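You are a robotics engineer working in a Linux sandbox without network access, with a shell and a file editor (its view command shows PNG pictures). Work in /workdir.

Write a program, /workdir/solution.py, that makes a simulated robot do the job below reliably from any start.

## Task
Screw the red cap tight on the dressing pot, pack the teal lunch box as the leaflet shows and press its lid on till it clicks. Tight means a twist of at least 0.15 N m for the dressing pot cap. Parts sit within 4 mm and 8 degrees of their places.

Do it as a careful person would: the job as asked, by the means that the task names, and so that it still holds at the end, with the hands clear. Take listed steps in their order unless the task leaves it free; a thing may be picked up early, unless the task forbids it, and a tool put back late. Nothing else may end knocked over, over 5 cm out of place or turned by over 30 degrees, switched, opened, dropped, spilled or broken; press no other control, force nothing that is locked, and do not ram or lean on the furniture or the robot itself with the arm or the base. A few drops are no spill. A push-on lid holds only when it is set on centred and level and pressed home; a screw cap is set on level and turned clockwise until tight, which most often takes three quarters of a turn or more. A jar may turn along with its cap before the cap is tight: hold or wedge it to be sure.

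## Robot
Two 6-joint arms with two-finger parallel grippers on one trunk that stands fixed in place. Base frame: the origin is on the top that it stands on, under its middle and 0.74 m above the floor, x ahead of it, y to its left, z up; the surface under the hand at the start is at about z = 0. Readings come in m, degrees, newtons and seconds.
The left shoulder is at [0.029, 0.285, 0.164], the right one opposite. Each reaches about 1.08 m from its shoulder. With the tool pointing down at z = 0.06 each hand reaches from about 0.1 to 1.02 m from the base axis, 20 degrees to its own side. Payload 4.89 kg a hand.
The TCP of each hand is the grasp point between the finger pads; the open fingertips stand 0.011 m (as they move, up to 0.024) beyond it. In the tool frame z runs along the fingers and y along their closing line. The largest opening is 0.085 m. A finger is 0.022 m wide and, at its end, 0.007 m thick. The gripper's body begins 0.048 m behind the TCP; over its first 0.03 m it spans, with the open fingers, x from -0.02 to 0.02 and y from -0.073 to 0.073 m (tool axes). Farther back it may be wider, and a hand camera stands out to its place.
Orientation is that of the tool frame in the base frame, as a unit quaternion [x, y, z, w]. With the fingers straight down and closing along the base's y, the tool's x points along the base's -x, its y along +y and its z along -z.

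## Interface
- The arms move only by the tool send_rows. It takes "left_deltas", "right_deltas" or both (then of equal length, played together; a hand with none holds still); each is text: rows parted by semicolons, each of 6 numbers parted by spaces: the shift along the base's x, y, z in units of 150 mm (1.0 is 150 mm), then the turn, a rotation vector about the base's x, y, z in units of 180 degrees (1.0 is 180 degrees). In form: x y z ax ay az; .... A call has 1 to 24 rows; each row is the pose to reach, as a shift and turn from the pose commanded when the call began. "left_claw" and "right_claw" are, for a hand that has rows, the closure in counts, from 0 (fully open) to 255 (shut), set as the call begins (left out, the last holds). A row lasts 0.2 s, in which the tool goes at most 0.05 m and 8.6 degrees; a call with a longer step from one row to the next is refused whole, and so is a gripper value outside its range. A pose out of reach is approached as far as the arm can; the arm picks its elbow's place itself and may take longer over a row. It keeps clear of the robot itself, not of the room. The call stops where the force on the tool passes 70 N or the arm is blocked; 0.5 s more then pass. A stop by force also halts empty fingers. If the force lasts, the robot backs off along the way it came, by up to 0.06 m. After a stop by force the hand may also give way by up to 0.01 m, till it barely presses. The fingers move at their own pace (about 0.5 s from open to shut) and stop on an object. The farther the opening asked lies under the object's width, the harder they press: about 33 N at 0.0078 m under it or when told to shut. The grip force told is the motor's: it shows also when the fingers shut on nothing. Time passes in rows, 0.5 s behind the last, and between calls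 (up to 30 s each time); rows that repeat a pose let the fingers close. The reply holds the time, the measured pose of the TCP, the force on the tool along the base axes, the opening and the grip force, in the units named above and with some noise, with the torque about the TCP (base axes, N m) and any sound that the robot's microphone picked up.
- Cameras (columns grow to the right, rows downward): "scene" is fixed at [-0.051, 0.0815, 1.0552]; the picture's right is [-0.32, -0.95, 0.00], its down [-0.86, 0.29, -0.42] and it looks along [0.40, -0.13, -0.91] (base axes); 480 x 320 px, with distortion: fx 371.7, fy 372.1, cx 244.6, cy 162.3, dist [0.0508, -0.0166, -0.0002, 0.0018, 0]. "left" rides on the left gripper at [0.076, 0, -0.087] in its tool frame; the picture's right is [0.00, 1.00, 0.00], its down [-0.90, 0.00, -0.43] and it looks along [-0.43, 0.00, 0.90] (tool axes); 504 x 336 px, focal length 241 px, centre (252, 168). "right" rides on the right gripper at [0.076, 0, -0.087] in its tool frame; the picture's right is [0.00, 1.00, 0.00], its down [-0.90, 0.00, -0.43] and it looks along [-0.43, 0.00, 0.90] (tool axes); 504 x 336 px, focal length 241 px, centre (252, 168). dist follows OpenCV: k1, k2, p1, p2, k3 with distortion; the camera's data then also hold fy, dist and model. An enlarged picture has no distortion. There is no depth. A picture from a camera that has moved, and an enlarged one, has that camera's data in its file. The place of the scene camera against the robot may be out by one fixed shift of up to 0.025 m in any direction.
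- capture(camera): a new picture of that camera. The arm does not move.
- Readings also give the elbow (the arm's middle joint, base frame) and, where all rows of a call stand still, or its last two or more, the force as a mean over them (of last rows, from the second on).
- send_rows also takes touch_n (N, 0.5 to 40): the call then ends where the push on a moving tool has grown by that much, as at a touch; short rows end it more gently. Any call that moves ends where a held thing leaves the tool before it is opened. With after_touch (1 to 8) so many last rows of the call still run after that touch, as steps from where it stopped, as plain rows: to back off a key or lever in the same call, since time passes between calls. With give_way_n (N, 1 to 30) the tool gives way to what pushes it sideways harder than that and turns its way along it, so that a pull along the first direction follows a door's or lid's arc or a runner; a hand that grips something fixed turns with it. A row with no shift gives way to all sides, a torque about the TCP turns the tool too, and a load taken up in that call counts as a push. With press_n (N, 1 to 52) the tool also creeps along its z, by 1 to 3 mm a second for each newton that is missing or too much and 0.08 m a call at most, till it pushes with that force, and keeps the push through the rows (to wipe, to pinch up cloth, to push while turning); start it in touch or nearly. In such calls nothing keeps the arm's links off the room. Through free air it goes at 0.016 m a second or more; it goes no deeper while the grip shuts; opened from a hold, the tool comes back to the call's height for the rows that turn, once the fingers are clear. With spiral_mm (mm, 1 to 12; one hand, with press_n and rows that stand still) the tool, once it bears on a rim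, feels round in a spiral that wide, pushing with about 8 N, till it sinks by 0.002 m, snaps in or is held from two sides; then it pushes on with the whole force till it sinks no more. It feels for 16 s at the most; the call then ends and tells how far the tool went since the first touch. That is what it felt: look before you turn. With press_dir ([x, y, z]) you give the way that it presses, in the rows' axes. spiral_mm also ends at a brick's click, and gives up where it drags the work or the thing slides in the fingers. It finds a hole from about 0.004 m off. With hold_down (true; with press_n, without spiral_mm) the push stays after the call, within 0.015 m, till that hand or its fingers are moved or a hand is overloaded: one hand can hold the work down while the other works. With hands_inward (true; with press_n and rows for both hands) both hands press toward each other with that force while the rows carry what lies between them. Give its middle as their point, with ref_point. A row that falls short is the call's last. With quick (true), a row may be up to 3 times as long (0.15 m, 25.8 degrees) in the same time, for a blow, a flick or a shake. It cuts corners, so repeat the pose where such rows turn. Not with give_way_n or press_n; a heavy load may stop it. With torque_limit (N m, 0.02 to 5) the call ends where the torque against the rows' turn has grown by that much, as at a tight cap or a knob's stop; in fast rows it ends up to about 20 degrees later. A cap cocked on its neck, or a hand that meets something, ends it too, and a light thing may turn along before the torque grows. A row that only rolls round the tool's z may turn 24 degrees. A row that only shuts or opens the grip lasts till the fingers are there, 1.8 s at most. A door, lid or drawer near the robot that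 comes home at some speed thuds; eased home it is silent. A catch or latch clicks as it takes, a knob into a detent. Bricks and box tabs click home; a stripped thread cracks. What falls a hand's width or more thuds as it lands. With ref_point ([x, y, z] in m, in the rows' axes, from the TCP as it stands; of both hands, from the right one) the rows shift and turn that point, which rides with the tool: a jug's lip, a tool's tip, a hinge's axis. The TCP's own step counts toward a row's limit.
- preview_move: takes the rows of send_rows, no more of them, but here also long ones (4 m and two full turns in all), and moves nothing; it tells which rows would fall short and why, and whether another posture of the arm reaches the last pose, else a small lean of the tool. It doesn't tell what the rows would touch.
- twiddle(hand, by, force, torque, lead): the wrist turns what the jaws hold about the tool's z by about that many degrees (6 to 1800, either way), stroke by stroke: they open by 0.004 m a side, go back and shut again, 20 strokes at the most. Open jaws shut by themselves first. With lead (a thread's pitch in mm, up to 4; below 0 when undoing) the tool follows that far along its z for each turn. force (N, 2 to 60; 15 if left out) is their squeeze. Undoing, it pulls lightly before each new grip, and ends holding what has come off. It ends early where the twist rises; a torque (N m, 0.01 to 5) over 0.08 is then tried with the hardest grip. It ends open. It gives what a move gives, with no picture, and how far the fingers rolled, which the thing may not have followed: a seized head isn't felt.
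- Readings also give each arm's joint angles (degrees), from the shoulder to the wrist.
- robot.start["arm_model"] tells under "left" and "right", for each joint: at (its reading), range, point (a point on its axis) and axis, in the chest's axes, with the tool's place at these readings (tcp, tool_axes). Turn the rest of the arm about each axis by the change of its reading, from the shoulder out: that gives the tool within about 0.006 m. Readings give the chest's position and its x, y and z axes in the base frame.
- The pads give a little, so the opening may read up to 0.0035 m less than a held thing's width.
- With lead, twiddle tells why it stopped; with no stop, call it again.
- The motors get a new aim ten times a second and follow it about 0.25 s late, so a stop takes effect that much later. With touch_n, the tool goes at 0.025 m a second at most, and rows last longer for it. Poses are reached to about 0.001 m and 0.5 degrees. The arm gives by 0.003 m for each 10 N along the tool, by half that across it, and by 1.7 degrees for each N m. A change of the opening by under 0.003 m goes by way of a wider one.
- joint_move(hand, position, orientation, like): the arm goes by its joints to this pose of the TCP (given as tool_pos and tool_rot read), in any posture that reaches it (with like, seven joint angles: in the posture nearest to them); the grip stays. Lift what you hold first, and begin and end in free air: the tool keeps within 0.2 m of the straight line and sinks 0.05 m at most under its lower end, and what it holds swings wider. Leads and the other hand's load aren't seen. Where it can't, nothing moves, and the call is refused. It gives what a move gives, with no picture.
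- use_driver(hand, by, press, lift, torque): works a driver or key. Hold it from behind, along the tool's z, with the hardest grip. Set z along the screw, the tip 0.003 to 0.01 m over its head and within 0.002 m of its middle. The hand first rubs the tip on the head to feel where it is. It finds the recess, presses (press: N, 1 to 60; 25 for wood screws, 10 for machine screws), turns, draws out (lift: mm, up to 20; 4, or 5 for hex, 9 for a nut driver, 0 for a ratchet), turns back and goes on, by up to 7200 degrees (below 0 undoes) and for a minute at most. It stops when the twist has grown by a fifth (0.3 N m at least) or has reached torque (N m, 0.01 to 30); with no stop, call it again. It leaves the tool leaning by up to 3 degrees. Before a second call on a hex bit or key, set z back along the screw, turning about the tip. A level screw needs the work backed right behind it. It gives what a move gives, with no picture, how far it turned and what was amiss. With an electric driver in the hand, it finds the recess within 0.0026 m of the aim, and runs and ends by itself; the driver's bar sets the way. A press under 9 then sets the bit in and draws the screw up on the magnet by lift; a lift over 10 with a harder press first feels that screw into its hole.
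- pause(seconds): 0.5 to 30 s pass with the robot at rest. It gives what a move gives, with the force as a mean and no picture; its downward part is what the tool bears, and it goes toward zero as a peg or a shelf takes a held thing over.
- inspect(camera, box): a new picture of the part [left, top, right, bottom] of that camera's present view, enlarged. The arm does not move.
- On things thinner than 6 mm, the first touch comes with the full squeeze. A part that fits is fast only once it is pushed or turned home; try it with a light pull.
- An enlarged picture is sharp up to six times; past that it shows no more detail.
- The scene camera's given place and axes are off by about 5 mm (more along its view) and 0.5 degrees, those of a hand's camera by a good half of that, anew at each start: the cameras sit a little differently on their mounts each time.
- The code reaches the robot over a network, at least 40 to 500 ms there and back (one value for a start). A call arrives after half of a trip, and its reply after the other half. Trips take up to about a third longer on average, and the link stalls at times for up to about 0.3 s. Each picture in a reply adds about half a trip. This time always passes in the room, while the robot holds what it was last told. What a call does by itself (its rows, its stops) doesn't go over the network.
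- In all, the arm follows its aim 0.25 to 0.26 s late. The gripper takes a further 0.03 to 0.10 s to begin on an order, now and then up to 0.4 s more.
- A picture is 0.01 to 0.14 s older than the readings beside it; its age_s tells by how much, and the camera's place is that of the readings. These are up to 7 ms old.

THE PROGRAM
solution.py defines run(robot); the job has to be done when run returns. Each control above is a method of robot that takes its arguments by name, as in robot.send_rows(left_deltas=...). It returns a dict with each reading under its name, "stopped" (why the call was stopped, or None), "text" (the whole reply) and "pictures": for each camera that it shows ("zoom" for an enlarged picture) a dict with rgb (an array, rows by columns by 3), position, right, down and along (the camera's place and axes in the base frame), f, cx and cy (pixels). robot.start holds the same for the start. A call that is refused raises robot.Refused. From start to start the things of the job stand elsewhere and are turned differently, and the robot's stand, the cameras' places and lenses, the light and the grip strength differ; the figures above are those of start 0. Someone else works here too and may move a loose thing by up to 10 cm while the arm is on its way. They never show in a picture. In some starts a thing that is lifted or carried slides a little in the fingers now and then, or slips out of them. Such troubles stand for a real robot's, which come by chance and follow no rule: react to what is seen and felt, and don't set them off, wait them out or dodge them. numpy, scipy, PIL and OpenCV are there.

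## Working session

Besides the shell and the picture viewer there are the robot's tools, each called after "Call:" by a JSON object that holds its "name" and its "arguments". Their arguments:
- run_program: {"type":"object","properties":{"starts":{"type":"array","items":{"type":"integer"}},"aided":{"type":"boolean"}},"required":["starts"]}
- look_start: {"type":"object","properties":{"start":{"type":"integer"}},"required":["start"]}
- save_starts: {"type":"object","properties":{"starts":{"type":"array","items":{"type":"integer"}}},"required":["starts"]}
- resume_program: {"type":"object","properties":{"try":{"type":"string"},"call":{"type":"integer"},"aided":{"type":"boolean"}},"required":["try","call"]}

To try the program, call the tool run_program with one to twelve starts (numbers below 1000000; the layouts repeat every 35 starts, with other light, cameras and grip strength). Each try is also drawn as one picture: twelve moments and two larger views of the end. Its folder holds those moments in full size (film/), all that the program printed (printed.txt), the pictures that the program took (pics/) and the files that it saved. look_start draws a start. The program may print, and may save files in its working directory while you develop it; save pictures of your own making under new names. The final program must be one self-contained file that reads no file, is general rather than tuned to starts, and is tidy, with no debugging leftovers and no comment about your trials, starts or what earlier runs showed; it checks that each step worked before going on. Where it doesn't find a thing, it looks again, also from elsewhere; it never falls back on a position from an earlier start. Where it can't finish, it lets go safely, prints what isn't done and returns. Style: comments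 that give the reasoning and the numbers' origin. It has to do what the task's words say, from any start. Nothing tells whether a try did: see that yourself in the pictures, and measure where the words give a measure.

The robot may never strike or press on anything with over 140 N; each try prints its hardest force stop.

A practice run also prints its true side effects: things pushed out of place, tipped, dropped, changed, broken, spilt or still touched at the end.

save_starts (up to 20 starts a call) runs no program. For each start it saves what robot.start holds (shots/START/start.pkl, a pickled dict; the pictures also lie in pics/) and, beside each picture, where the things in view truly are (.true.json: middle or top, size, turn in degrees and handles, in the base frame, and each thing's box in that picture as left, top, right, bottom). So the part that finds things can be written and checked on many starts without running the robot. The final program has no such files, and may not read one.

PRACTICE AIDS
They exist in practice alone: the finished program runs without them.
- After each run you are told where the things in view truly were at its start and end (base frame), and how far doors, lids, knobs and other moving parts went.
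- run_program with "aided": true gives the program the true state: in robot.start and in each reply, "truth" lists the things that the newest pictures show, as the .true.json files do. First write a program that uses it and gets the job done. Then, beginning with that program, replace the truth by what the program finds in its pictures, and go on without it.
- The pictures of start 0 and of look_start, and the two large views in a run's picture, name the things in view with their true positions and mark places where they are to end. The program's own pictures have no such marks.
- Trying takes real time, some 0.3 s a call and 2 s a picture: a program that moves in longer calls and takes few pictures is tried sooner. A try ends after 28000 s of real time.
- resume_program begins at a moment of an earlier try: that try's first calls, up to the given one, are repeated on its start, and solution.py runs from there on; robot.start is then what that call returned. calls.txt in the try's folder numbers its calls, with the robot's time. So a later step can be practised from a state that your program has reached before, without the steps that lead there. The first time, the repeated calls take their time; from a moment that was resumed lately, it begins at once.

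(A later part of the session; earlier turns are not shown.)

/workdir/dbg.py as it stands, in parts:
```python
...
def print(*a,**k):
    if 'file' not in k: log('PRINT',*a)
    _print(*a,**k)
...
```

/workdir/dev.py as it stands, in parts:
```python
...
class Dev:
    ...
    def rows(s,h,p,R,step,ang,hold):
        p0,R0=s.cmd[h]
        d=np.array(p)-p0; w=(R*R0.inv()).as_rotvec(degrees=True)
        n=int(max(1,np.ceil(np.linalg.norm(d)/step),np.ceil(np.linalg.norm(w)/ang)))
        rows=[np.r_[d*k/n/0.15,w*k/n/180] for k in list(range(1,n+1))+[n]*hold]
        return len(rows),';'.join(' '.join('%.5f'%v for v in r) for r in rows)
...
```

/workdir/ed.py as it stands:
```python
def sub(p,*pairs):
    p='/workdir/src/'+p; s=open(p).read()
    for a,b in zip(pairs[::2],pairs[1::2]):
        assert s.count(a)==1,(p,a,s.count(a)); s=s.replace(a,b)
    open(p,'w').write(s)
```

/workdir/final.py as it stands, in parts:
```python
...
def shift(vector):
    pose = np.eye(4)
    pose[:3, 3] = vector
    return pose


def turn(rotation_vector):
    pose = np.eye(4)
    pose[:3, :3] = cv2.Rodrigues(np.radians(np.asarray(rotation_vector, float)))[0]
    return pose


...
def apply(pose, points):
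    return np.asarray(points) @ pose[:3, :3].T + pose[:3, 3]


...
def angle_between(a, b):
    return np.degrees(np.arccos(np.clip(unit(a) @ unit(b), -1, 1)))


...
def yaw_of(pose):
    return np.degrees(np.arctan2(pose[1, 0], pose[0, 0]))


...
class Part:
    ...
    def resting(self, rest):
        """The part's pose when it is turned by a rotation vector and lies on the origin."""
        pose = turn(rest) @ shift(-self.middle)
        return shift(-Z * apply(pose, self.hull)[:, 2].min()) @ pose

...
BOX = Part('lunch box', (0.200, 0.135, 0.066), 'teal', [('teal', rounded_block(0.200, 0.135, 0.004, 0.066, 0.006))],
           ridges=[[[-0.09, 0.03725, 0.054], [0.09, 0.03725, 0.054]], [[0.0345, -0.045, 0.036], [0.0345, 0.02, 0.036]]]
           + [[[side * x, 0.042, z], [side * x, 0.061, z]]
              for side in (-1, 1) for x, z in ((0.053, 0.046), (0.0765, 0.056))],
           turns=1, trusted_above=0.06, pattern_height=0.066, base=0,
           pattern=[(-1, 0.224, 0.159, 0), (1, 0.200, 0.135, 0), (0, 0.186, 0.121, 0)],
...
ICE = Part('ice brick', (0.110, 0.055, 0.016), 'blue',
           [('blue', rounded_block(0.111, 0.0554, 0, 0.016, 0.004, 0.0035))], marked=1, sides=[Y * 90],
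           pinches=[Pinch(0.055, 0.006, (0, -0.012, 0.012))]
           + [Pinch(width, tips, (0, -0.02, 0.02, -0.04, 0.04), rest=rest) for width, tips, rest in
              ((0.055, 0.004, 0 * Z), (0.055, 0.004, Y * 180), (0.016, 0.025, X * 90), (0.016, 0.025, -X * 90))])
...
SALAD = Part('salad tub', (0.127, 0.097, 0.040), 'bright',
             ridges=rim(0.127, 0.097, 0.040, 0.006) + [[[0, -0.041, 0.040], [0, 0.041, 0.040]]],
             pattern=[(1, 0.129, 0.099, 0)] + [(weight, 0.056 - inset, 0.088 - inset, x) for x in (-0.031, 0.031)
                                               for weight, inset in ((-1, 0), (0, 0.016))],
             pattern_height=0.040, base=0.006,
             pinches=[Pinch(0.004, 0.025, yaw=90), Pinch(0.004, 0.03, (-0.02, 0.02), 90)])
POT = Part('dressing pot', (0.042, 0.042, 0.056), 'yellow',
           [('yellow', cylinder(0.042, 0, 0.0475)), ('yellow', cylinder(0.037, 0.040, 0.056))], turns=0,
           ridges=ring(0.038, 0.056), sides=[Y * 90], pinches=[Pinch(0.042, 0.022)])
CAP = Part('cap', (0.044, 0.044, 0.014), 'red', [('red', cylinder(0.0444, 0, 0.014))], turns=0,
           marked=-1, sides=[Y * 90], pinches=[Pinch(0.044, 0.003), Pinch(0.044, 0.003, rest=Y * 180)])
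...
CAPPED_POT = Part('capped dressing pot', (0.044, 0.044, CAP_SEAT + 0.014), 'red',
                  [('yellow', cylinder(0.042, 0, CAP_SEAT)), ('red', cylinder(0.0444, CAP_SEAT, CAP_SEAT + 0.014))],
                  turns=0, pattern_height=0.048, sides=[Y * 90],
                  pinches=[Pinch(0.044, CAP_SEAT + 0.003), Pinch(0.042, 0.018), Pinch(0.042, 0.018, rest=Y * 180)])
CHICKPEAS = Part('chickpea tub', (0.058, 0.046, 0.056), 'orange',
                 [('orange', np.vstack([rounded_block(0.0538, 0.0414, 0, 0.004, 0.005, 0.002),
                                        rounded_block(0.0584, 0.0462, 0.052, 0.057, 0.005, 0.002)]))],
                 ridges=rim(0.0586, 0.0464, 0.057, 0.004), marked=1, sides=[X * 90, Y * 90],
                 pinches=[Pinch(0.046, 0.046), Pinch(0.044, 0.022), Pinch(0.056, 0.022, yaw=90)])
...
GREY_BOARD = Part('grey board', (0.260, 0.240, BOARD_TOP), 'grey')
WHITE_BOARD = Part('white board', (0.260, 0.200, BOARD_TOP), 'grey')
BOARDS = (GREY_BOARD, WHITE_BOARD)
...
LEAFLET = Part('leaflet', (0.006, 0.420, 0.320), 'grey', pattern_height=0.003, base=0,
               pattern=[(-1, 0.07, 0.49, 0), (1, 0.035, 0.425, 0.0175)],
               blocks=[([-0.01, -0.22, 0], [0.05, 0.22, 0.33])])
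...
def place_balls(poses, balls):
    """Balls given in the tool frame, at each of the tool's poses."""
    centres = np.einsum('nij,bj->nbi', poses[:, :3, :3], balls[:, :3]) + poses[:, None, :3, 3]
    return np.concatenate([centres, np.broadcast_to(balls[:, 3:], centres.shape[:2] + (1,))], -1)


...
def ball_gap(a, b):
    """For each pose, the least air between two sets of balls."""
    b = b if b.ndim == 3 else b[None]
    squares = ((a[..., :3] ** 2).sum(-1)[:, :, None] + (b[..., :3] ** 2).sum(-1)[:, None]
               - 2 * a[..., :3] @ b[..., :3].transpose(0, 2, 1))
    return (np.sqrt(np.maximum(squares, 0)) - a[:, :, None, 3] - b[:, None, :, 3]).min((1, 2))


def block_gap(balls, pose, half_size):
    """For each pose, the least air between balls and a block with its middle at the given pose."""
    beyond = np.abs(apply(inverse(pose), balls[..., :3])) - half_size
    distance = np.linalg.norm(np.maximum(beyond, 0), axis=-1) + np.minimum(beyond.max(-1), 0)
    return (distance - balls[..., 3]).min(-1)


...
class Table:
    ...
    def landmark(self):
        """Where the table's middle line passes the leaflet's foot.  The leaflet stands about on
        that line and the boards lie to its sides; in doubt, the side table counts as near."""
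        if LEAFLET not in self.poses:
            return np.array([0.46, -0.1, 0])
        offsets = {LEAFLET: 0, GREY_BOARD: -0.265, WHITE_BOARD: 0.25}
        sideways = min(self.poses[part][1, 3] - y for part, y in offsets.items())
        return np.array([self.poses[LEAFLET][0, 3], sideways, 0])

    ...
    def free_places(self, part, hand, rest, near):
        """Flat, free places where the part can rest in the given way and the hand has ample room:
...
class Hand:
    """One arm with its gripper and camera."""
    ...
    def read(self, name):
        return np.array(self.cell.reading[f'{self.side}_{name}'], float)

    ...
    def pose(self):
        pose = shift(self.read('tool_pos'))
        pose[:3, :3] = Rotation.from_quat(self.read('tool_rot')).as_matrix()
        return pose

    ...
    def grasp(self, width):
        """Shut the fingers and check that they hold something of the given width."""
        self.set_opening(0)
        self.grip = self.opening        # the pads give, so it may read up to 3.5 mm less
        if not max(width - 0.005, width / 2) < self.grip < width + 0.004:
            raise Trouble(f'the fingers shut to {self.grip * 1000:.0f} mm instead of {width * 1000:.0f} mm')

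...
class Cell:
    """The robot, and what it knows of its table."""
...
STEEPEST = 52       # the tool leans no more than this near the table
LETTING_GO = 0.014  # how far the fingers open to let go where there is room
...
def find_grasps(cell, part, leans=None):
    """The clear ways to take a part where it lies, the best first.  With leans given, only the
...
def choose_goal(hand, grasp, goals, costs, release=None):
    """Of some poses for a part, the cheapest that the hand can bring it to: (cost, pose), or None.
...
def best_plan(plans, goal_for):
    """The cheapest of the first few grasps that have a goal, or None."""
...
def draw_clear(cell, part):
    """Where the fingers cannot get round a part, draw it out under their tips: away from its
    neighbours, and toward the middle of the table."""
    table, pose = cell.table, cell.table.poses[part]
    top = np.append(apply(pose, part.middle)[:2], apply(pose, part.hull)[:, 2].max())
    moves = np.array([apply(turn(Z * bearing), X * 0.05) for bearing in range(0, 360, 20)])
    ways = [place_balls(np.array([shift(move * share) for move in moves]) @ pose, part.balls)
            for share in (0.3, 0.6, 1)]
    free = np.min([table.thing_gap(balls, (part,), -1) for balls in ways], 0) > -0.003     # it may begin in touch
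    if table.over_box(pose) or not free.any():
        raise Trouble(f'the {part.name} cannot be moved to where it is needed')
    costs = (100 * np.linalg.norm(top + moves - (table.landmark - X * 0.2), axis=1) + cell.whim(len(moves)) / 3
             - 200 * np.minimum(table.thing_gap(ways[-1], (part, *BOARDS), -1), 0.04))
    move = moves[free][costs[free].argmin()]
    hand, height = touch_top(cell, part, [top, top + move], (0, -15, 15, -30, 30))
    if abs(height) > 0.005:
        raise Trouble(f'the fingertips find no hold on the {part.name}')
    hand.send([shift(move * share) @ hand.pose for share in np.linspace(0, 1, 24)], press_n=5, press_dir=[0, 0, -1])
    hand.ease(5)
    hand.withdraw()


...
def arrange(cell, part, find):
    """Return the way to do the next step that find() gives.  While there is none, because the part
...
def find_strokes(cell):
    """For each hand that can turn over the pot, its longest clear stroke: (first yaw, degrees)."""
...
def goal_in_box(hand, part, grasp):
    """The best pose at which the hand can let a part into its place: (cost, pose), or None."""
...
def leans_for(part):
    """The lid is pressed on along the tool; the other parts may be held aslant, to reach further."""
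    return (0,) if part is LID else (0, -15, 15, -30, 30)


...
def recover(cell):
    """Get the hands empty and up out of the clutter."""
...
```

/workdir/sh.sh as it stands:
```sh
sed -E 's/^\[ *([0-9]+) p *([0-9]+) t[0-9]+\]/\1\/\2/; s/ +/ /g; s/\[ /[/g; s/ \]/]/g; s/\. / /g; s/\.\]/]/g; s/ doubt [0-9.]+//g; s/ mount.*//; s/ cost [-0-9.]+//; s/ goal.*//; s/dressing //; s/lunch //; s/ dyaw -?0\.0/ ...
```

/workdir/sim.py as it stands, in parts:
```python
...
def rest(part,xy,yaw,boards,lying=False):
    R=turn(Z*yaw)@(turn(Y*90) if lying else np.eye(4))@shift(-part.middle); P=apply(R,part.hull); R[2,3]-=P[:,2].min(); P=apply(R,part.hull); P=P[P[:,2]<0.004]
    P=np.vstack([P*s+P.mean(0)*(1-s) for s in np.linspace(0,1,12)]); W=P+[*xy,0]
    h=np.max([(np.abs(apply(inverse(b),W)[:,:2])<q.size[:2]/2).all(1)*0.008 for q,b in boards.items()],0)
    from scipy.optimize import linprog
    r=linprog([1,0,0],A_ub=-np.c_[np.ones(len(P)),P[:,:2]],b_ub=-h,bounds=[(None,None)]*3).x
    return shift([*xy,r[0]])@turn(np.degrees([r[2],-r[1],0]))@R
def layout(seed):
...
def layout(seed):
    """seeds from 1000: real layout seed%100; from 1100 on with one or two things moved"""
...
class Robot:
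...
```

```bash
cd /workdir; for s in 70 46 52 76 77; do echo == $s; cat runs/034_start$s/log.txt | sh sh.sh 170 | grep -E "DRAWN|draw failed|touch_top|! |plan_move|FELL"; done
```

```text
== 70
89/50 touch_top left lean 0 high -1.6
101/54 DRAWN pot [8 13 2] 4
101/54 plan_move pot
139/60 touch_top left lean 15 high -0.3
151/64 DRAWN cap [50 -1 0] 45
253/74 touch_top right lean 0 high -2.5
263/78 DRAWN ice brick [-8 -51 -0] 2
271/79 ! the ice brick slipped out of the fingers.
317/92 touch_top left lean 0 high -0.5
328/96 touch_top left lean 0 high -5.6
328/96 draw failed the fingertips find no hold on the salad tub
334/100 DRAWN salad tub [1 1 0] 1
343/101 ! the salad tub slipped out of the fingers.
425/127 touch_top right lean 0 high -8.6
425/127 draw failed the fingertips find no hold on the chickpea tub
431/131 DRAWN chickpea tub [-1 2 -1] 1
501/145 touch_top left lean 0 high -0.5
527/152 ! the lid slipped out of the fingers.
558/167 ! the lid slipped out of the fingers.
== 46
88/50 touch_top left lean 0 high 0.2
99/54 DRAWN pot [-18 11 1] 6
99/54 plan_move pot
128/60 plan_move pot
142/61 ! the pot slipped out of the fingers.
156/69 plan_move pot
190/75 touch_top left lean 0 high -0.2
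201/79 DRAWN cap [7 19 -2] 19
306/89 touch_top right lean 0 high -2.5
316/93 DRAWN ice brick [24 -43 1] 6
352/98 touch_top right lean 0 high -0.5
363/102 touch_top left lean 0 high -0.5
372/106 DRAWN salad tub [-9 -49 -0] 0
447/126 touch_top left lean 0 high -6.4
447/126 draw failed the fingertips find no hold on the chickpea tub
456/130 DRAWN chickpea tub [-0 0 -0] 0
519/144 touch_top right lean 0 high -0.5
== 52
89/50 touch_top right lean 0 high -1.4
98/54 DRAWN pot [-46 16 -1] 3
98/54 plan_move pot
136/60 touch_top left lean 0 high -0.6
146/64 DRAWN cap [38 32 0] 1
239/74 touch_top left lean 0 high -3.9
248/78 DRAWN ice brick [47 17 -2] 4
279/83 touch_top left lean 0 high -0.6
290/87 touch_top left lean 0 high -0.6
299/91 DRAWN salad tub [25 -40 -0] 0
364/109 touch_top left lean 0 high -8.0
364/109 draw failed the fingertips find no hold on the chickpea tub
371/113 DRAWN chickpea tub [2 1 0] 180
450/127 touch_top left lean 0 high -0.7
== 76
86/50 touch_top right lean 0 high -8.6
86/50 draw failed the fingertips find no hold on the pot
92/54 DRAWN pot [-40 51 -5] 20
96/54 touch_top left lean 0 high -0.6
107/58 DRAWN cap [9 49 0] 1
203/68 touch_top left lean 0 high -5.6
203/68 draw failed the fingertips find no hold on the ice brick
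209/72 DRAWN ice brick [-3 -1 2] 12
246/77 touch_top right lean 0 high -0.5
257/81 touch_top left lean 0 high -0.4
266/85 DRAWN salad tub [-8 -49 -0] 0
327/103 touch_top right lean 0 high -9.1
327/103 draw failed the fingertips find no hold on the chickpea tub
334/107 DRAWN chickpea tub [0 -0 -0] 180
347/108 ! the chickpea tub slipped out of the fingers.
439/130 touch_top right lean 0 high -0.4
== 77
87/50 touch_top right lean 0 high -7.9
87/50 draw failed the fingertips find no hold on the pot
93/54 DRAWN pot [0 0 -0] 11
96/54 touch_top right lean 15 high -0.2
105/58 DRAWN cap [46 16 0] 0
105/58 plan_move cap
224/74 touch_top left lean 15 high -5.7
224/74 draw failed the fingertips find no hold on the ice brick
230/78 DRAWN ice brick [0 0 0] 2
261/83 touch_top right lean 0 high -0.5
272/87 touch_top left lean 0 high -8.2
272/87 draw failed the fingertips find no hold on the salad tub
278/91 DRAWN salad tub [0 -1 -1] 0
350/109 touch_top right lean 15 high -0.8
359/113 DRAWN chickpea tub [0 34 0] 20
359/113 plan_move chickpea tub
449/133 touch_top left lean 0 high -0.4
```

```bash
cd /workdir; grep -E "pick chick|examine chick" runs/033_start42/log.txt | cut -c1-200; sed -n '/^def plan_move/,/^def fetch/p' src/70_handle.py
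```

```text
[  6 p  4 t706] examine chickpea tub at [452. -27.  22.] err [ 0.4 -0.6 -0.4] tilt 86.3/88 dyaw -0.0 sh [0.82 0.98] n [ 94 120] doubt 0.5
[ 19 p  8 t731] examine chickpea tub at [431. -72.  22.] err [ 0.9 -0.5 -0.2] tilt 89.2/88 dyaw 0.9 sh [0.72 0.88] n [120 120] doubt 0.3
[ 19 p  8 t731] pick chickpea tub right cost 2.2 lean 75 open 0.080 tool yaw 35 goal [0.392 0.    0.023]
[ 50 p 14 t789] examine chickpea tub at [420.  -0.  23.] err [0.1 0.5 0.8] tilt 87.0/88 dyaw 0.5 sh [0.75 0.92] n [120 120] doubt 0.3
[ 50 p 14 t789] pick chickpea tub right cost 2.7 lean 75 open 0.080 tool yaw 179 goal [0.392 0.    0.023]
[ 74 p 20 t841] examine chickpea tub at [423.  -1.  23.] err [-0.1 -0.2  0.9] tilt 87.0/88 dyaw -0.1 sh [0.76 0.86] n [120 120] doubt 0.3
[ 74 p 20 t841] pick chickpea tub right cost 2.7 lean 75 open 0.080 tool yaw 180 goal [0.392 0.    0.023]
[100 p 26 t889] examine chickpea tub at [426.  -1.  22.] err [ 0.3 -0.6  0.5] tilt 87.6/88 dyaw 0.4 sh [0.75 0.95] n [120 120] doubt 0.3
[100 p 26 t889] pick chickpea tub right cost 3.0 lean 75 open 0.080 tool yaw -180 goal [0.392 0.    0.023]
[129 p 32 t938] examine chickpea tub at [421.  -1.  23.] err [-0.4 -0.3  0.8] tilt 87.0/88 dyaw 0.0 sh [0.75 0.93] n [120 120] doubt 0.3
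[129 p 32 t938] pick chickpea tub right cost 2.7 lean 75 open 0.080 tool yaw 179 goal [0.392 0.    0.023]
[159 p 38 t994] examine chickpea tub at [421.  -0.  23.] err [-0.4  0.6  0.7] tilt 87.3/88 dyaw 0.4 sh [0.73 0.92] n [120 120] doubt 0.3
[174 p 46 t1024] examine chickpea tub at [421.   0.  22.] err [ 0.3  1.1 -0.1] tilt 87.3/88 dyaw -0.2 sh [0.94 0.84] n [120 120] doubt 0.3
[174 p 46 t1024] pick chickpea tub left cost -2.6 lean 75 open 0.070 tool yaw 179 goal [ 0.42  -0.048  0.023]
[203 p 52 t1077] examine chickpea tub at [420. -17.  21.] err [ 0.4 -1.8 -0.6] tilt 87.7/88 dyaw -0.1 sh [0.82 0.82] n [120 120] doubt 0.4
[203 p 52 t1077] pick chickpea tub left cost -6.1 lean 45 open 0.080 tool yaw 91 goal [ 0.42 -0.02  0.  ]
[235 p 58 t1141] examine chickpea tub at [421. -21.  28.] err [-0.1 -0.3  0. ] tilt 0.0/0 dyaw -0.3 sh [0.87 0.8 ] n [172 172] doubt 0.2
[235 p 58 t1141] pick chickpea tub right cost 0.7 lean 0 open 0.070 tool yaw 31 goal [ 0.246 -0.134  0.021]
def plan_move(cell, part, find):
    """A plan to move a part to a free place near the box, where both hands have room, or None.  It
    is to lie upright there so that find() succeeds, or else so that the next move can stand it up."""
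    poses, grasps = cell.table.poses, find_grasps(cell, part)
    for rest in (0 * Z, *part.sides):
        places = {hand: cell.table.free_places(part, hand, rest, poses[BOX][:3, 3]) for hand in cell.hands.values()}
        for _ in range(10):
            plan = best_plan(grasps, lambda plan: choose_goal(plan.hand, plan.grasp, *places[plan.hand],
                                                              (part, plan.width + LETTING_GO)))
            if not plan:
                break
            pose, poses[part] = poses[part], plan.goal
            usable = rest.any() or find()
            poses[part] = pose
            if usable:
                return plan
            for goals, costs in places.values():
                costs[np.linalg.norm((goals - plan.goal)[:, :2, 3], axis=1) < 0.07] = np.inf
    return None


def arrange(cell, part, find):
    """Return the way to do the next step that find() gives.  While there is none, because the part
    has toppled or lies awkwardly, move it."""
    for _ in range(5):
        if found := find():
            return found
        if plan := plan_move(cell, part, find):
            pick(cell, plan)
            plan.hand.go(plan.hand.raised(plan.goal @ plan.grasp))
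            measure_load(plan.hand)
            set_down(plan.hand, plan.goal)
        else:
            draw_clear(cell, part)
        cell.locate(part)
    raise Trouble(f'the {part.name} does not come to lie as it is needed')


def fetch(cell, part, goal_for, leans=(0,)):
```

```bash
cd /workdir; grep -H "touch_top" runs/028_*/log.txt runs/03[0-4]_*/log.txt | awk '{v=$NF; if (v>1.0) print}' | cut -c1-120; grep -h "touch_top" runs/028_*/log.txt runs/03[0-4]_*/log.txt | wc -l; cat > p3.py <<'E'
from ed import sub
sub('70_handle.py','''    top = np.append(apply(pose, part.middle)[:2], apply(pose, part.hull)[:, 2].max())
''','''    top = apply(pose, part.middle) + Z * np.min(part.size / 2 / (np.abs(pose[2, :3]) + 1e-9))
    top[2] = min(top[2], apply(pose, part.hull)[:, 2].max())
''','''            usable = rest.any() or find()
''','''            usable = can_be_stood_up(cell, part) if rest.any() else find()
''','''            for goals, costs in places.values():
                costs[np.linalg.norm((goals - plan.goal)[:, :2, 3], axis=1) < 0.07] = np.inf
''','''            for goals, costs in places.values():    # nor will places nearby, with its top facing the same way
                near = np.linalg.norm((goals - plan.goal)[:, :2, 3], axis=1) < 0.07
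                costs[near & (goals[:, :3, 2] @ plan.goal[:3, 2] > 0.7)] = np.inf
''','''def plan_move(cell, part, find):''','''def can_be_stood_up(cell, part):
    """Whether a lying part has a grasp that leans far enough toward its top to set it down upright."""
    return any(angle_between(plan.grasp[:3, 2], -Z) < STEEPEST for plan in find_grasps(cell, part))


def plan_move(cell, part, find):''')
E
python p3.py; sed -i 's/# nor will places nearby, with its top facing the same way/# places nearby will not do either, if it faces that way/' src/70_handle.py; sh mk.sh; awk 'length>120' final.py
cat > t_top.py <<'E'
# a part dropped at random, in any rest: how many moves till it can be packed?
import sys; A=sys.argv[1:]; sys.argv=sys.argv[:1]
exec(open('sim.py').read())
if len(A)>2: can_be_stood_up=lambda c,p:True
_sd=Hand.send
def send(s,rows,closure=None,**k):
    if 'press_dir' in k: s.cell.table.poses[PART]=shift((rows[-1]-rows[0])[:3,3])@s.cell.table.poses[PART]; EV.append('draw')
    return _sd(s,rows,closure,**k)
Hand.send=send
res=collections.Counter()
for seed in range(int(A[0]),int(A[1])):
    g=np.random.default_rng(seed); u=g.uniform; P=layout(1000+seed%23); EV=[]
    PART,R=[(CHICKPEAS,X*90),(CHICKPEAS,Y*90),(CAPPED_POT,Y*90),(CHICKPEAS,X*180),(CAP,Y*180),(ICE,Y*180),(POT,Y*90)][seed%7]
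    order=[POT,CAP,ICE,SALAD,CAPPED_POT,CHICKPEAS]
    for q in order[:order.index(PART)+1]:
        if q is not POT or PART is not CAP: P.pop(q,None)
    lx,ly=P[LEAFLET][:2,3]
    while True:
        T=shift([u(0.08,lx),ly+u(-0.35,0.35),0])@turn(Z*u(0,360))@PART.resting(R); b=place_balls(T[None],PART.balls)*[1,1,0,1]
        if block_gap(b,P[GREY_BOARD],GREY_BOARD.size/2)[0]<0 or block_gap(b,P[WHITE_BOARD],WHITE_BOARD.size/2)[0]<0: continue
        if ball_gap(b,np.array([[0,0,0,.07],[.06,.42,0,.1],[.06,-.42,0,.1]]))[0]<0.0 or (b[0,:,0]+b[0,:,3]).max()>lx: continue
        if all(block_gap(b,shift(U[:3,3]*[1,1,0])@turn(Z*yaw_of(U)),q.size/2*[1,1,9])[0]>0.0 for q,U in P.items() if q not in(LEAFLET,*BOARDS)): break
    P[PART]=T; r=Robot(); c=Cell(r); r.cell=c; c.table.poses=P; t0=time.time(); ok=False
    if PART is POT: find=lambda:find_strokes(c)
    elif PART is CAP: find=lambda:best_plan(find_grasps(c,PART,(0,)),lambda p:(0,None))
    else: find=lambda: best_plan(find_grasps(c,PART,leans_for(PART)),lambda plan: goal_in_box(plan.hand,PART,plan.grasp))
    for c.setbacks in range(4):
        try: recover(c); arrange(c,PART,find); ok=True; break
        except Trouble as e: EV.append('!'+str(e)[-40:])
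    n=sum(e.startswith('reloc') for e in EV); res[PART.name[:8],ok,n]+=1
    if not ok or n>3 or any(e[0] in'!dO' for e in EV): print(seed,PART.name,R,apply(T,PART.middle).round(2),ok,n,[e for e in EV if not e.startswith('reloc')],round(time.time()-t0),flush=True)
print(sorted(res.items()))
E
export OMP_NUM_THREADS=1 OPENBLAS_NUM_THREADS=1; (timeout 560 python t_top.py 0 56 > v/top_a.txt 2>&1 &) ; timeout 560 python t_top.py 0 56 old > v/top_b.txt 2>&1; sleep 5; echo new; cat v/top_a.txt; echo old; cat v/top_b.txt
```

```text
runs/028_start10/log.txt:[1109 p117 t1542] touch_top left lean 0 high 3.4
runs/028_start15/log.txt:[426 p113 t666] touch_top right lean 0 high 1.8
runs/028_start18/log.txt:[407 p113 t637] touch_top left lean 0 high 4.8
runs/028_start18/log.txt:[417 p115 t657] touch_top left lean 0 high 1.2
runs/030_start1/log.txt:[204 p 65 t392] touch_top left lean 0 high 3.6
runs/030_start1/log.txt:[221 p 73 t424] touch_top left lean 0 high 3.7
runs/030_start9/log.txt:[384 p125 t631] touch_top right lean 0 high 4.9
runs/031_start41/log.txt:[522 p150 t975] touch_top left lean 0 high 1.5
runs/032_start42/log.txt:[266 p 74 t1150] touch_top left lean 0 high 5.7
runs/033_start42/log.txt:[304 p 72 t1240] touch_top left lean 0 high 3.7
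98
2171 final.py
new
6 dressing pot [ 0. 90.  0.] [ 0.13 -0.31  0.02] True 3 ['draw'] 13
12 ice brick [  0. 180.   0.] [ 0.16 -0.16  0.01] True 7 ['!ick does not come to lie as it is needed'] 74
14 chickpea tub [90.  0.  0.] [0.46 0.21 0.02] True 11 ['draw', 'draw', 'draw', 'draw', 'draw', '!tub does not come to lie as it is needed', 'draw', 'draw', 'draw', 'draw', 'draw', '!tub does not come to lie as it is needed'] 26
21 chickpea tub [90.  0.  0.] [ 0.12 -0.01  0.02] True 3 ['draw'] 9
25 cap [  0. 180.   0.] [ 0.15 -0.27  0.01] True 7 ['!cap does not come to lie as it is needed'] 57
29 chickpea tub [ 0. 90.  0.] [0.1  0.   0.03] True 3 ['draw'] 12
old
6 dressing pot [ 0. 90.  0.] [ 0.13 -0.31  0.02] True 3 ['draw'] 13
7 chickpea tub [90.  0.  0.] [ 0.18 -0.2   0.02] True 11 ['!tub does not come to lie as it is needed', '!tub does not come to lie as it is needed'] 50
12 ice brick [  0. 180.   0.] [ 0.16 -0.16  0.01] True 9 ['!ick does not come to lie as it is needed'] 62
14 chickpea tub [90.  0.  0.] [0.46 0.21 0.02] True 11 ['draw', 'draw', 'draw', 'draw', 'draw', '!tub does not come to lie as it is needed', 'draw', 'draw', 'draw', 'draw', 'draw', '!tub does not come to lie as it is needed'] 21
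15 chickpea tub [ 0. 90.  0.] [ 0.39 -0.21  0.03] True 8 ['!tub does not come to lie as it is needed'] 36
21 chickpea tub [90.  0.  0.] [ 0.12 -0.01  0.02] True 3 ['draw'] 9
24 chickpea tub [180.   0.   0.] [0.1  0.25 0.03] True 8 ['!tub does not come to lie as it is needed'] 26
25 cap [  0. 180.   0.] [ 0.15 -0.27  0.01] True 8 ['!cap does not come to lie as it is needed'] 44
29 chickpea tub [ 0. 90.  0.] [0.1  0.   0.03] True 3 ['draw'] 11
```

```bash
cd /workdir; export OMP_NUM_THREADS=1 OPENBLAS_NUM_THREADS=1; cat v/top_a.txt | tail -2; sed -e 's/^res=collections.Counter()/_pm=plan_move\ndef plan_move(c,p,f):\n    r=_pm(c,p,f); T=c.table.poses[p]; print("  at",apply(T,p.middle).round(3),T[:3,2].round(2),T[:3,0].round(2),r and (r.hand.side,round(180-tilt_of(r.grasp)),r.goal[:3,3].round(2),r.goal[:3,2].round(2)),len(find_grasps(c,p))); return r\nres=collections.Counter()/' t_top.py > t_top2.py; (python t_top2.py 12 13 > v/a.txt &) ; python t_top2.py 14 15; python t_top2.py 25 26; cat v/a.txt
```

```text
25 cap [  0. 180.   0.] [ 0.15 -0.27  0.01] True 7 ['!cap does not come to lie as it is needed'] 57
29 chickpea tub [ 0. 90.  0.] [0.1  0.   0.03] True 3 ['draw'] 12
  at [0.462 0.21  0.023] [-0.3   0.95  0.  ] [-0.95 -0.3   0.  ] None 0
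  at [0.471 0.161 0.023] [-0.3   0.95  0.  ] [-0.95 -0.3   0.  ] None 0
  at [0.462 0.21  0.023] [-0.3   0.95  0.  ] [-0.95 -0.3   0.  ] None 0
  at [0.471 0.161 0.023] [-0.3   0.95  0.  ] [-0.95 -0.3   0.  ] None 0
  at [0.462 0.21  0.023] [-0.3   0.95  0.  ] [-0.95 -0.3   0.  ] None 0
  at [0.471 0.161 0.023] [-0.3   0.95  0.  ] [-0.95 -0.3   0.  ] None 0
  at [0.462 0.21  0.023] [-0.3   0.95  0.  ] [-0.95 -0.3   0.  ] None 0
  at [0.471 0.161 0.023] [-0.3   0.95  0.  ] [-0.95 -0.3   0.  ] None 0
  at [0.462 0.21  0.023] [-0.3   0.95  0.  ] [-0.95 -0.3   0.  ] None 0
  at [0.471 0.161 0.023] [-0.3   0.95  0.  ] [-0.95 -0.3   0.  ] None 0
  at [0.462 0.21  0.023] [-0.3   0.95  0.  ] [-0.95 -0.3   0.  ] ('left', 45, array([0.22, 0.  , 0.  ]), array([0., 0., 1.])) 6
14 chickpea tub [90.  0.  0.] [0.46 0.21 0.02] True 11 ['draw', 'draw', 'draw', 'draw', 'draw', '!tub does not come to lie as it is needed', 'draw', 'draw', 'draw', 'draw', 'draw', '!tub does not come to lie as it is needed'] 27
[(('chickpea', True, 11), 1)]
  at [ 0.149 -0.268  0.007] [ 0.  0. -1.] [-0.21 -0.98 -0.  ] ('left', 135, array([ 0.18, -0.13,  0.02]), array([-0.5 , -0.87,  0.  ])) 86
  at [ 0.18  -0.138  0.022] [-0.5  -0.87  0.  ] [-0.  0. -1.] ('right', 120, array([0.22, 0.17, 0.02]), array([-0., -1.,  0.])) 347
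  at [0.22  0.162 0.022] [ 0. -1.  0.] [ 0. -0. -1.] ('left', 60, array([0.22, 0.17, 0.02]), array([-0., -1.,  0.])) 274
  at [0.22  0.162 0.022] [ 0. -1.  0.] [ 0. -0. -1.] ('left', 60, array([0.22, 0.17, 0.02]), array([-0., -1.,  0.])) 274
  at [0.22  0.162 0.022] [ 0. -1.  0.] [ 0. -0. -1.] ('left', 60, array([0.22, 0.17, 0.02]), array([-0., -1.,  0.])) 274
  at [0.22  0.162 0.022] [ 0. -1.  0.] [ 0. -0. -1.] ('left', 90, array([0.23, 0.16, 0.02]), array([-1.,  0.,  0.])) 274
  at [0.22  0.162 0.022] [-1. -0.  0.] [-0. -0. -1.] ('left', 45, array([ 0.18, -0.14,  0.  ]), array([0., 0., 1.])) 306
25 cap [  0. 180.   0.] [ 0.15 -0.27  0.01] True 7 ['!cap does not come to lie as it is needed'] 66
[(('cap', True, 7), 1)]
  at [ 0.16  -0.158  0.008] [ 0.  0. -1.] [-0.12 -0.99 -0.  ] ('right', 135, array([ 0.25, -0.12,  0.06]), array([-0.87,  0.5 ,  0.  ])) 201
  at [ 0.24  -0.113  0.055] [-0.87  0.5  -0.  ] [ 0. -0. -1.] ('right', 60, array([ 0.25, -0.12,  0.06]), array([-0.87,  0.5 ,  0.  ])) 1054
  at [ 0.24  -0.113  0.055] [-0.87  0.5  -0.  ] [ 0. -0. -1.] ('right', 60, array([ 0.25, -0.12,  0.06]), array([-0.87,  0.5 ,  0.  ])) 1054
  at [ 0.24  -0.113  0.055] [-0.87  0.5  -0.  ] [ 0. -0. -1.] ('right', 60, array([ 0.25, -0.12,  0.06]), array([-0.87,  0.5 ,  0.  ])) 1054
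  at [ 0.24  -0.113  0.055] [-0.87  0.5  -0.  ] [ 0. -0. -1.] ('right', 60, array([ 0.25, -0.12,  0.06]), array([-0.87,  0.5 ,  0.  ])) 1054
  at [ 0.24  -0.113  0.055] [-0.87  0.5  -0.  ] [ 0. -0. -1.] ('left', 60, array([ 0.25, -0.11,  0.06]), array([1., 0., 0.])) 1054
  at [ 0.26  -0.113  0.055] [ 1.  0. -0.] [-0.  0. -1.] ('left', 45, array([ 0.14, -0.19,  0.  ]), array([0., 0., 1.])) 1196
12 ice brick [  0. 180.   0.] [ 0.16 -0.16  0.01] True 7 ['!ick does not come to lie as it is needed'] 84
[(('ice bric', True, 7), 1)]
```

```bash
cd /workdir; python - <<'E'
s=open('src/70_handle.py').read()
a=s.index('    poses, grasps = cell.table.poses, find_grasps(cell, part)'); b=s.index('def arrange(')
s=s[:a]+'''    poses, grasps = cell.table.poses, find_grasps(cell, part)
    pose = poses[part]
    for rest in (0 * Z, *part.sides):
        places = {hand: cell.table.free_places(part, hand, rest, poses[BOX][:3, 3]) for hand in cell.hands.values()}
        useless = pose
        for _ in range(10):
            for goals, costs in places.values():    # near a useless pose, and facing its way, it is no better off
                near = np.linalg.norm((goals - useless)[:, :2, 3], axis=1) < 0.07
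                costs[near & (goals[:, :3, 2] @ useless[:3, 2] > 0.7)] = np.inf
            plan = best_plan(grasps, lambda plan: choose_goal(plan.hand, plan.grasp, *places[plan.hand],
                                                              (part, plan.width + LETTING_GO)))
            if not plan:
                break
            poses[part] = plan.goal
            usable = can_be_stood_up(cell, part) if rest.any() else find()
            poses[part] = pose
            if usable:
                return plan
            useless = plan.goal
    return None


'''+s[b:]
open('src/70_handle.py','w').write(s)
E
sh mk.sh; awk 'length>120' final.py; export OMP_NUM_THREADS=1 OPENBLAS_NUM_THREADS=1; (python t_top.py 0 42 > v/top_a.txt 2>&1 &) ; python t_top.py 42 84 > v/top_b.txt 2>&1; sleep 45; cat v/top_a.txt v/top_b.txt
```

```text
2174 final.py
Still running in the background as job /tmp/bash_jobs.1000/f5faf6666950 (pid 10744).
```

```bash
cd /workdir; cat v/top_a.txt v/top_b.txt; pgrep -af t_top
```

```text
6 dressing pot [ 0. 90.  0.] [ 0.13 -0.31  0.02] True 3 ['draw'] 12
14 chickpea tub [90.  0.  0.] [0.46 0.21 0.02] True 11 ['draw', 'draw', 'draw', 'draw', 'draw', '!tub does not come to lie as it is needed', 'draw', 'draw', 'draw', 'draw', 'draw', '!tub does not come to lie as it is needed'] 22
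21 chickpea tub [90.  0.  0.] [ 0.12 -0.01  0.02] True 3 ['draw'] 11
25 cap [  0. 180.   0.] [ 0.15 -0.27  0.01] True 7 ['!cap does not come to lie as it is needed'] 61
29 chickpea tub [ 0. 90.  0.] [0.1  0.   0.03] True 3 ['draw'] 12
[(('cap', True, 2), 4), (('cap', True, 3), 1), (('cap', True, 7), 1), (('capped d', True, 1), 4), (('capped d', True, 2), 2), (('chickpea', True, 1), 6), (('chickpea', True, 2), 9), (('chickpea', True, 3), 2), (('chickpea', True, 11), 1), (('dressing', True, 1), 3), (('dressing', True, 2), 2), (('dressing', True, 3), 1), (('ice bric', True, 2), 5), (('ice bric', True, 3), 1)]
46 cap [  0. 180.   0.] [ 0.14 -0.3   0.01] True 4 ['!no hand can reach the cap', '!no hand can reach the cap'] 23
55 dressing pot [ 0. 90.  0.] [ 0.29 -0.16  0.02] True 3 ['draw'] 10
61 ice brick [  0. 180.   0.] [ 0.39 -0.15  0.01] True 3 ['draw'] 27
66 chickpea tub [180.   0.   0.] [ 0.35 -0.02  0.03] True 3 ['draw'] 13
68 ice brick [  0. 180.   0.] [ 0.12 -0.26  0.01] True 3 ['draw'] 21
69 dressing pot [ 0. 90.  0.] [ 0.17 -0.03  0.02] True 3 ['draw'] 11
[(('cap', True, 2), 3), (('cap', True, 3), 2), (('cap', True, 4), 1), (('capped d', True, 1), 4), (('capped d', True, 2), 2), (('chickpea', True, 1), 6), (('chickpea', True, 2), 11), (('chickpea', True, 3), 1), (('dressing', True, 1), 2), (('dressing', True, 2), 2), (('dressing', True, 3), 2), (('ice bric', True, 2), 4), (('ice bric', True, 3), 2)]
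```

```bash
cd /workdir; export OMP_NUM_THREADS=1 OPENBLAS_NUM_THREADS=1; (timeout 540 python sim.py 1000 1012 > v/a.txt 2>&1 &) ; timeout 540 python sim.py 1012 1023 > v/b.txt 2>&1; sleep 20; cat v/a.txt v/b.txt | cut -c1-400
```

```text
11 of 11 [(('capp', 0, 51), 11), (('chic', 0, 63), 11), (('fork', 0, 64), 11), (('ice ', 0, 22), 11), (('sala', 0, 41), 11)]
```

```bash
cd /workdir; sed -n '/^def touch_top/,/^def fetch/p' src/70_handle.py; grep -n -i -E "start [0-9]|trial|earlier|debug|truth|open\(|TODO" final.py
```

```text
def touch_top(cell, part, points, leans=(0, -15, 15)):
    """Set the shut fingers of a hand lightly on a part, at the first of some points that it has
    to be able to reach.  Returns the hand, and how far above that point its fingertips stopped."""
    options = []
    for hand, yaw, lean in itertools.product(cell.hands.values(), range(0, 360, 90), leans):
        tools = np.array([pointing_down(point, yaw_of(cell.table.poses[BOX]) + yaw, lean) for point in points])
        tools = tools @ shift(-Z * fingertip(0))
        body, things = hand.air(np.concatenate([tools, above(tools, 0)]), 0, (part,), 0)
        if body.min() > 0:
            cost = hand.effort(tools[0]) + abs(lean) - 8000 * min(things.min(), 0.004) + cell.whim()
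            options.append((cost, hand, tools[0]))
    if not options:
        raise Trouble(f'no hand can reach the {part.name}')
    _, hand, tool = min(options, key=lambda option: option[0])
    hand.set_opening(0)
    hand.go(above(tool[None], 0)[0], then=[tool])
    hand.feel(shift(-Z * 0.008) @ tool, 3)
    return hand, apply(hand.pose, Z * fingertip(0))[2] - 0.011 * np.sin(np.radians(tilt_of(hand.pose))) - points[0][2]


def draw_clear(cell, part):
    """Where the fingers cannot get round a part, draw it out under their tips: away from its
    neighbours, and toward the middle of the table."""
    table, pose = cell.table, cell.table.poses[part]
    top = apply(pose, part.middle) + Z * np.min(part.size / 2 / (np.abs(pose[2, :3]) + 1e-9))
    top[2] = min(top[2], apply(pose, part.hull)[:, 2].max())
    moves = np.array([apply(turn(Z * bearing), X * 0.05) for bearing in range(0, 360, 20)])
    ways = [place_balls(np.array([shift(move * share) for move in moves]) @ pose, part.balls)
            for share in (0.3, 0.6, 1)]
    free = np.min([table.thing_gap(balls, (part,), -1) for balls in ways], 0) > -0.003     # it may begin in touch
    if table.over_box(pose) or not free.any():
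        raise Trouble(f'the {part.name} cannot be moved to where it is needed')
    costs = (100 * np.linalg.norm(top + moves - (table.landmark - X * 0.2), axis=1) + cell.whim(len(moves)) / 3
             - 200 * np.minimum(table.thing_gap(ways[-1], (part, *BOARDS), -1), 0.04))
    move = moves[free][costs[free].argmin()]
    hand, height = touch_top(cell, part, [top, top + move], (0, -15, 15, -30, 30))
    if abs(height) > 0.005:
        raise Trouble(f'the fingertips find no hold on the {part.name}')
    hand.send([shift(move * share) @ hand.pose for share in np.linspace(0, 1, 24)], press_n=5, press_dir=[0, 0, -1])
    hand.ease(5)
    hand.withdraw()


def can_be_stood_up(cell, part):
    """Whether a lying part has a grasp that leans far enough toward its top to set it down upright."""
    return any(angle_between(plan.grasp[:3, 2], -Z) < STEEPEST for plan in find_grasps(cell, part))


def plan_move(cell, part, find):
    """A plan to move a part to a free place near the box, where both hands have room, or None.  It
    is to lie upright there so that find() succeeds, or else so that the next move can stand it up."""
    poses, grasps = cell.table.poses, find_grasps(cell, part)
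    pose = poses[part]
    for rest in (0 * Z, *part.sides):
        places = {hand: cell.table.free_places(part, hand, rest, poses[BOX][:3, 3]) for hand in cell.hands.values()}
        useless = pose
        for _ in range(10):
            for goals, costs in places.values():    # near a useless pose, and facing its way, it is no better off
                near = np.linalg.norm((goals - useless)[:, :2, 3], axis=1) < 0.07
                costs[near & (goals[:, :3, 2] @ useless[:3, 2] > 0.7)] = np.inf
            plan = best_plan(grasps, lambda plan: choose_goal(plan.hand, plan.grasp, *places[plan.hand],
                                                              (part, plan.width + LETTING_GO)))
            if not plan:
                break
            poses[part] = plan.goal
            usable = can_be_stood_up(cell, part) if rest.any() else find()
            poses[part] = pose
            if usable:
                return plan
            useless = plan.goal
    return None


def arrange(cell, part, find):
    """Return the way to do the next step that find() gives.  While there is none, because the part
    has toppled or lies awkwardly, move it."""
    for _ in range(5):
        if found := find():
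            return found
        if plan := plan_move(cell, part, find):
            pick(cell, plan)
            plan.hand.go(plan.hand.raised(plan.goal @ plan.grasp))
            measure_load(plan.hand)
            set_down(plan.hand, plan.goal)
        else:
            draw_clear(cell, part)
        cell.locate(part)
    raise Trouble(f'the {part.name} does not come to lie as it is needed')


def fetch(cell, part, goal_for, leans=(0,)):
```

```bash
cd /workdir; cat v/a.txt | cut -c1-300; pgrep -af sim.py; python - <<'E'
from ed import sub
sub('70_handle.py','''    top = apply(pose, part.middle) + Z * np.min(''','''    # The tips go to where the upright through its middle leaves it.
    top = apply(pose, part.middle) + Z * np.min(''')
sub('45_table.py','''        if LEAFLET not in self.poses:
''','''        if LEAFLET not in self.poses:       # before the first look, window and side table count as very near
''')
E
sh mk.sh; awk 'length>120' final.py; sed -n '/def landmark/,/def furniture_gap/p' final.py; rm -rf src_035; cp -r src src_035; cp final.py solution.py; python -c "
import ast;ast.parse(open('solution.py').read())"; md5sum solution.py
```

```text
10894 timeout 540 python sim.py 1000 1012
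2175 final.py
    def landmark(self):
        """Where the table's middle line passes the leaflet's foot.  The leaflet stands about on
        that line and the boards lie to its sides; in doubt, the side table counts as near."""
        if LEAFLET not in self.poses:       # before the first look, window and side table count as very near
            return np.array([0.46, -0.1, 0])
        offsets = {LEAFLET: 0, GREY_BOARD: -0.265, WHITE_BOARD: 0.25}
        sideways = min(self.poses[part][1, 3] - y for part, y in offsets.items())
        return np.array([self.poses[LEAFLET][0, 3], sideways, 0])

    def furniture_gap(self, balls):
be3b0aabb63c0988957f91d214c36531  solution.py
```

```bash
cd /workdir; for i in $(seq 40); do pgrep -f "sim.py 1000" >/dev/null || break; sleep 5; done; cat v/a.txt | cut -c1-400
```

```text
12 of 12 [(('capp', 0, 51), 12), (('chic', 0, 63), 11), (('chic', 15, 65), 1), (('fork', 0, 64), 12), (('ice ', 0, 22), 12), (('sala', 0, 41), 11), (('sala', 30, 47), 1)]
```

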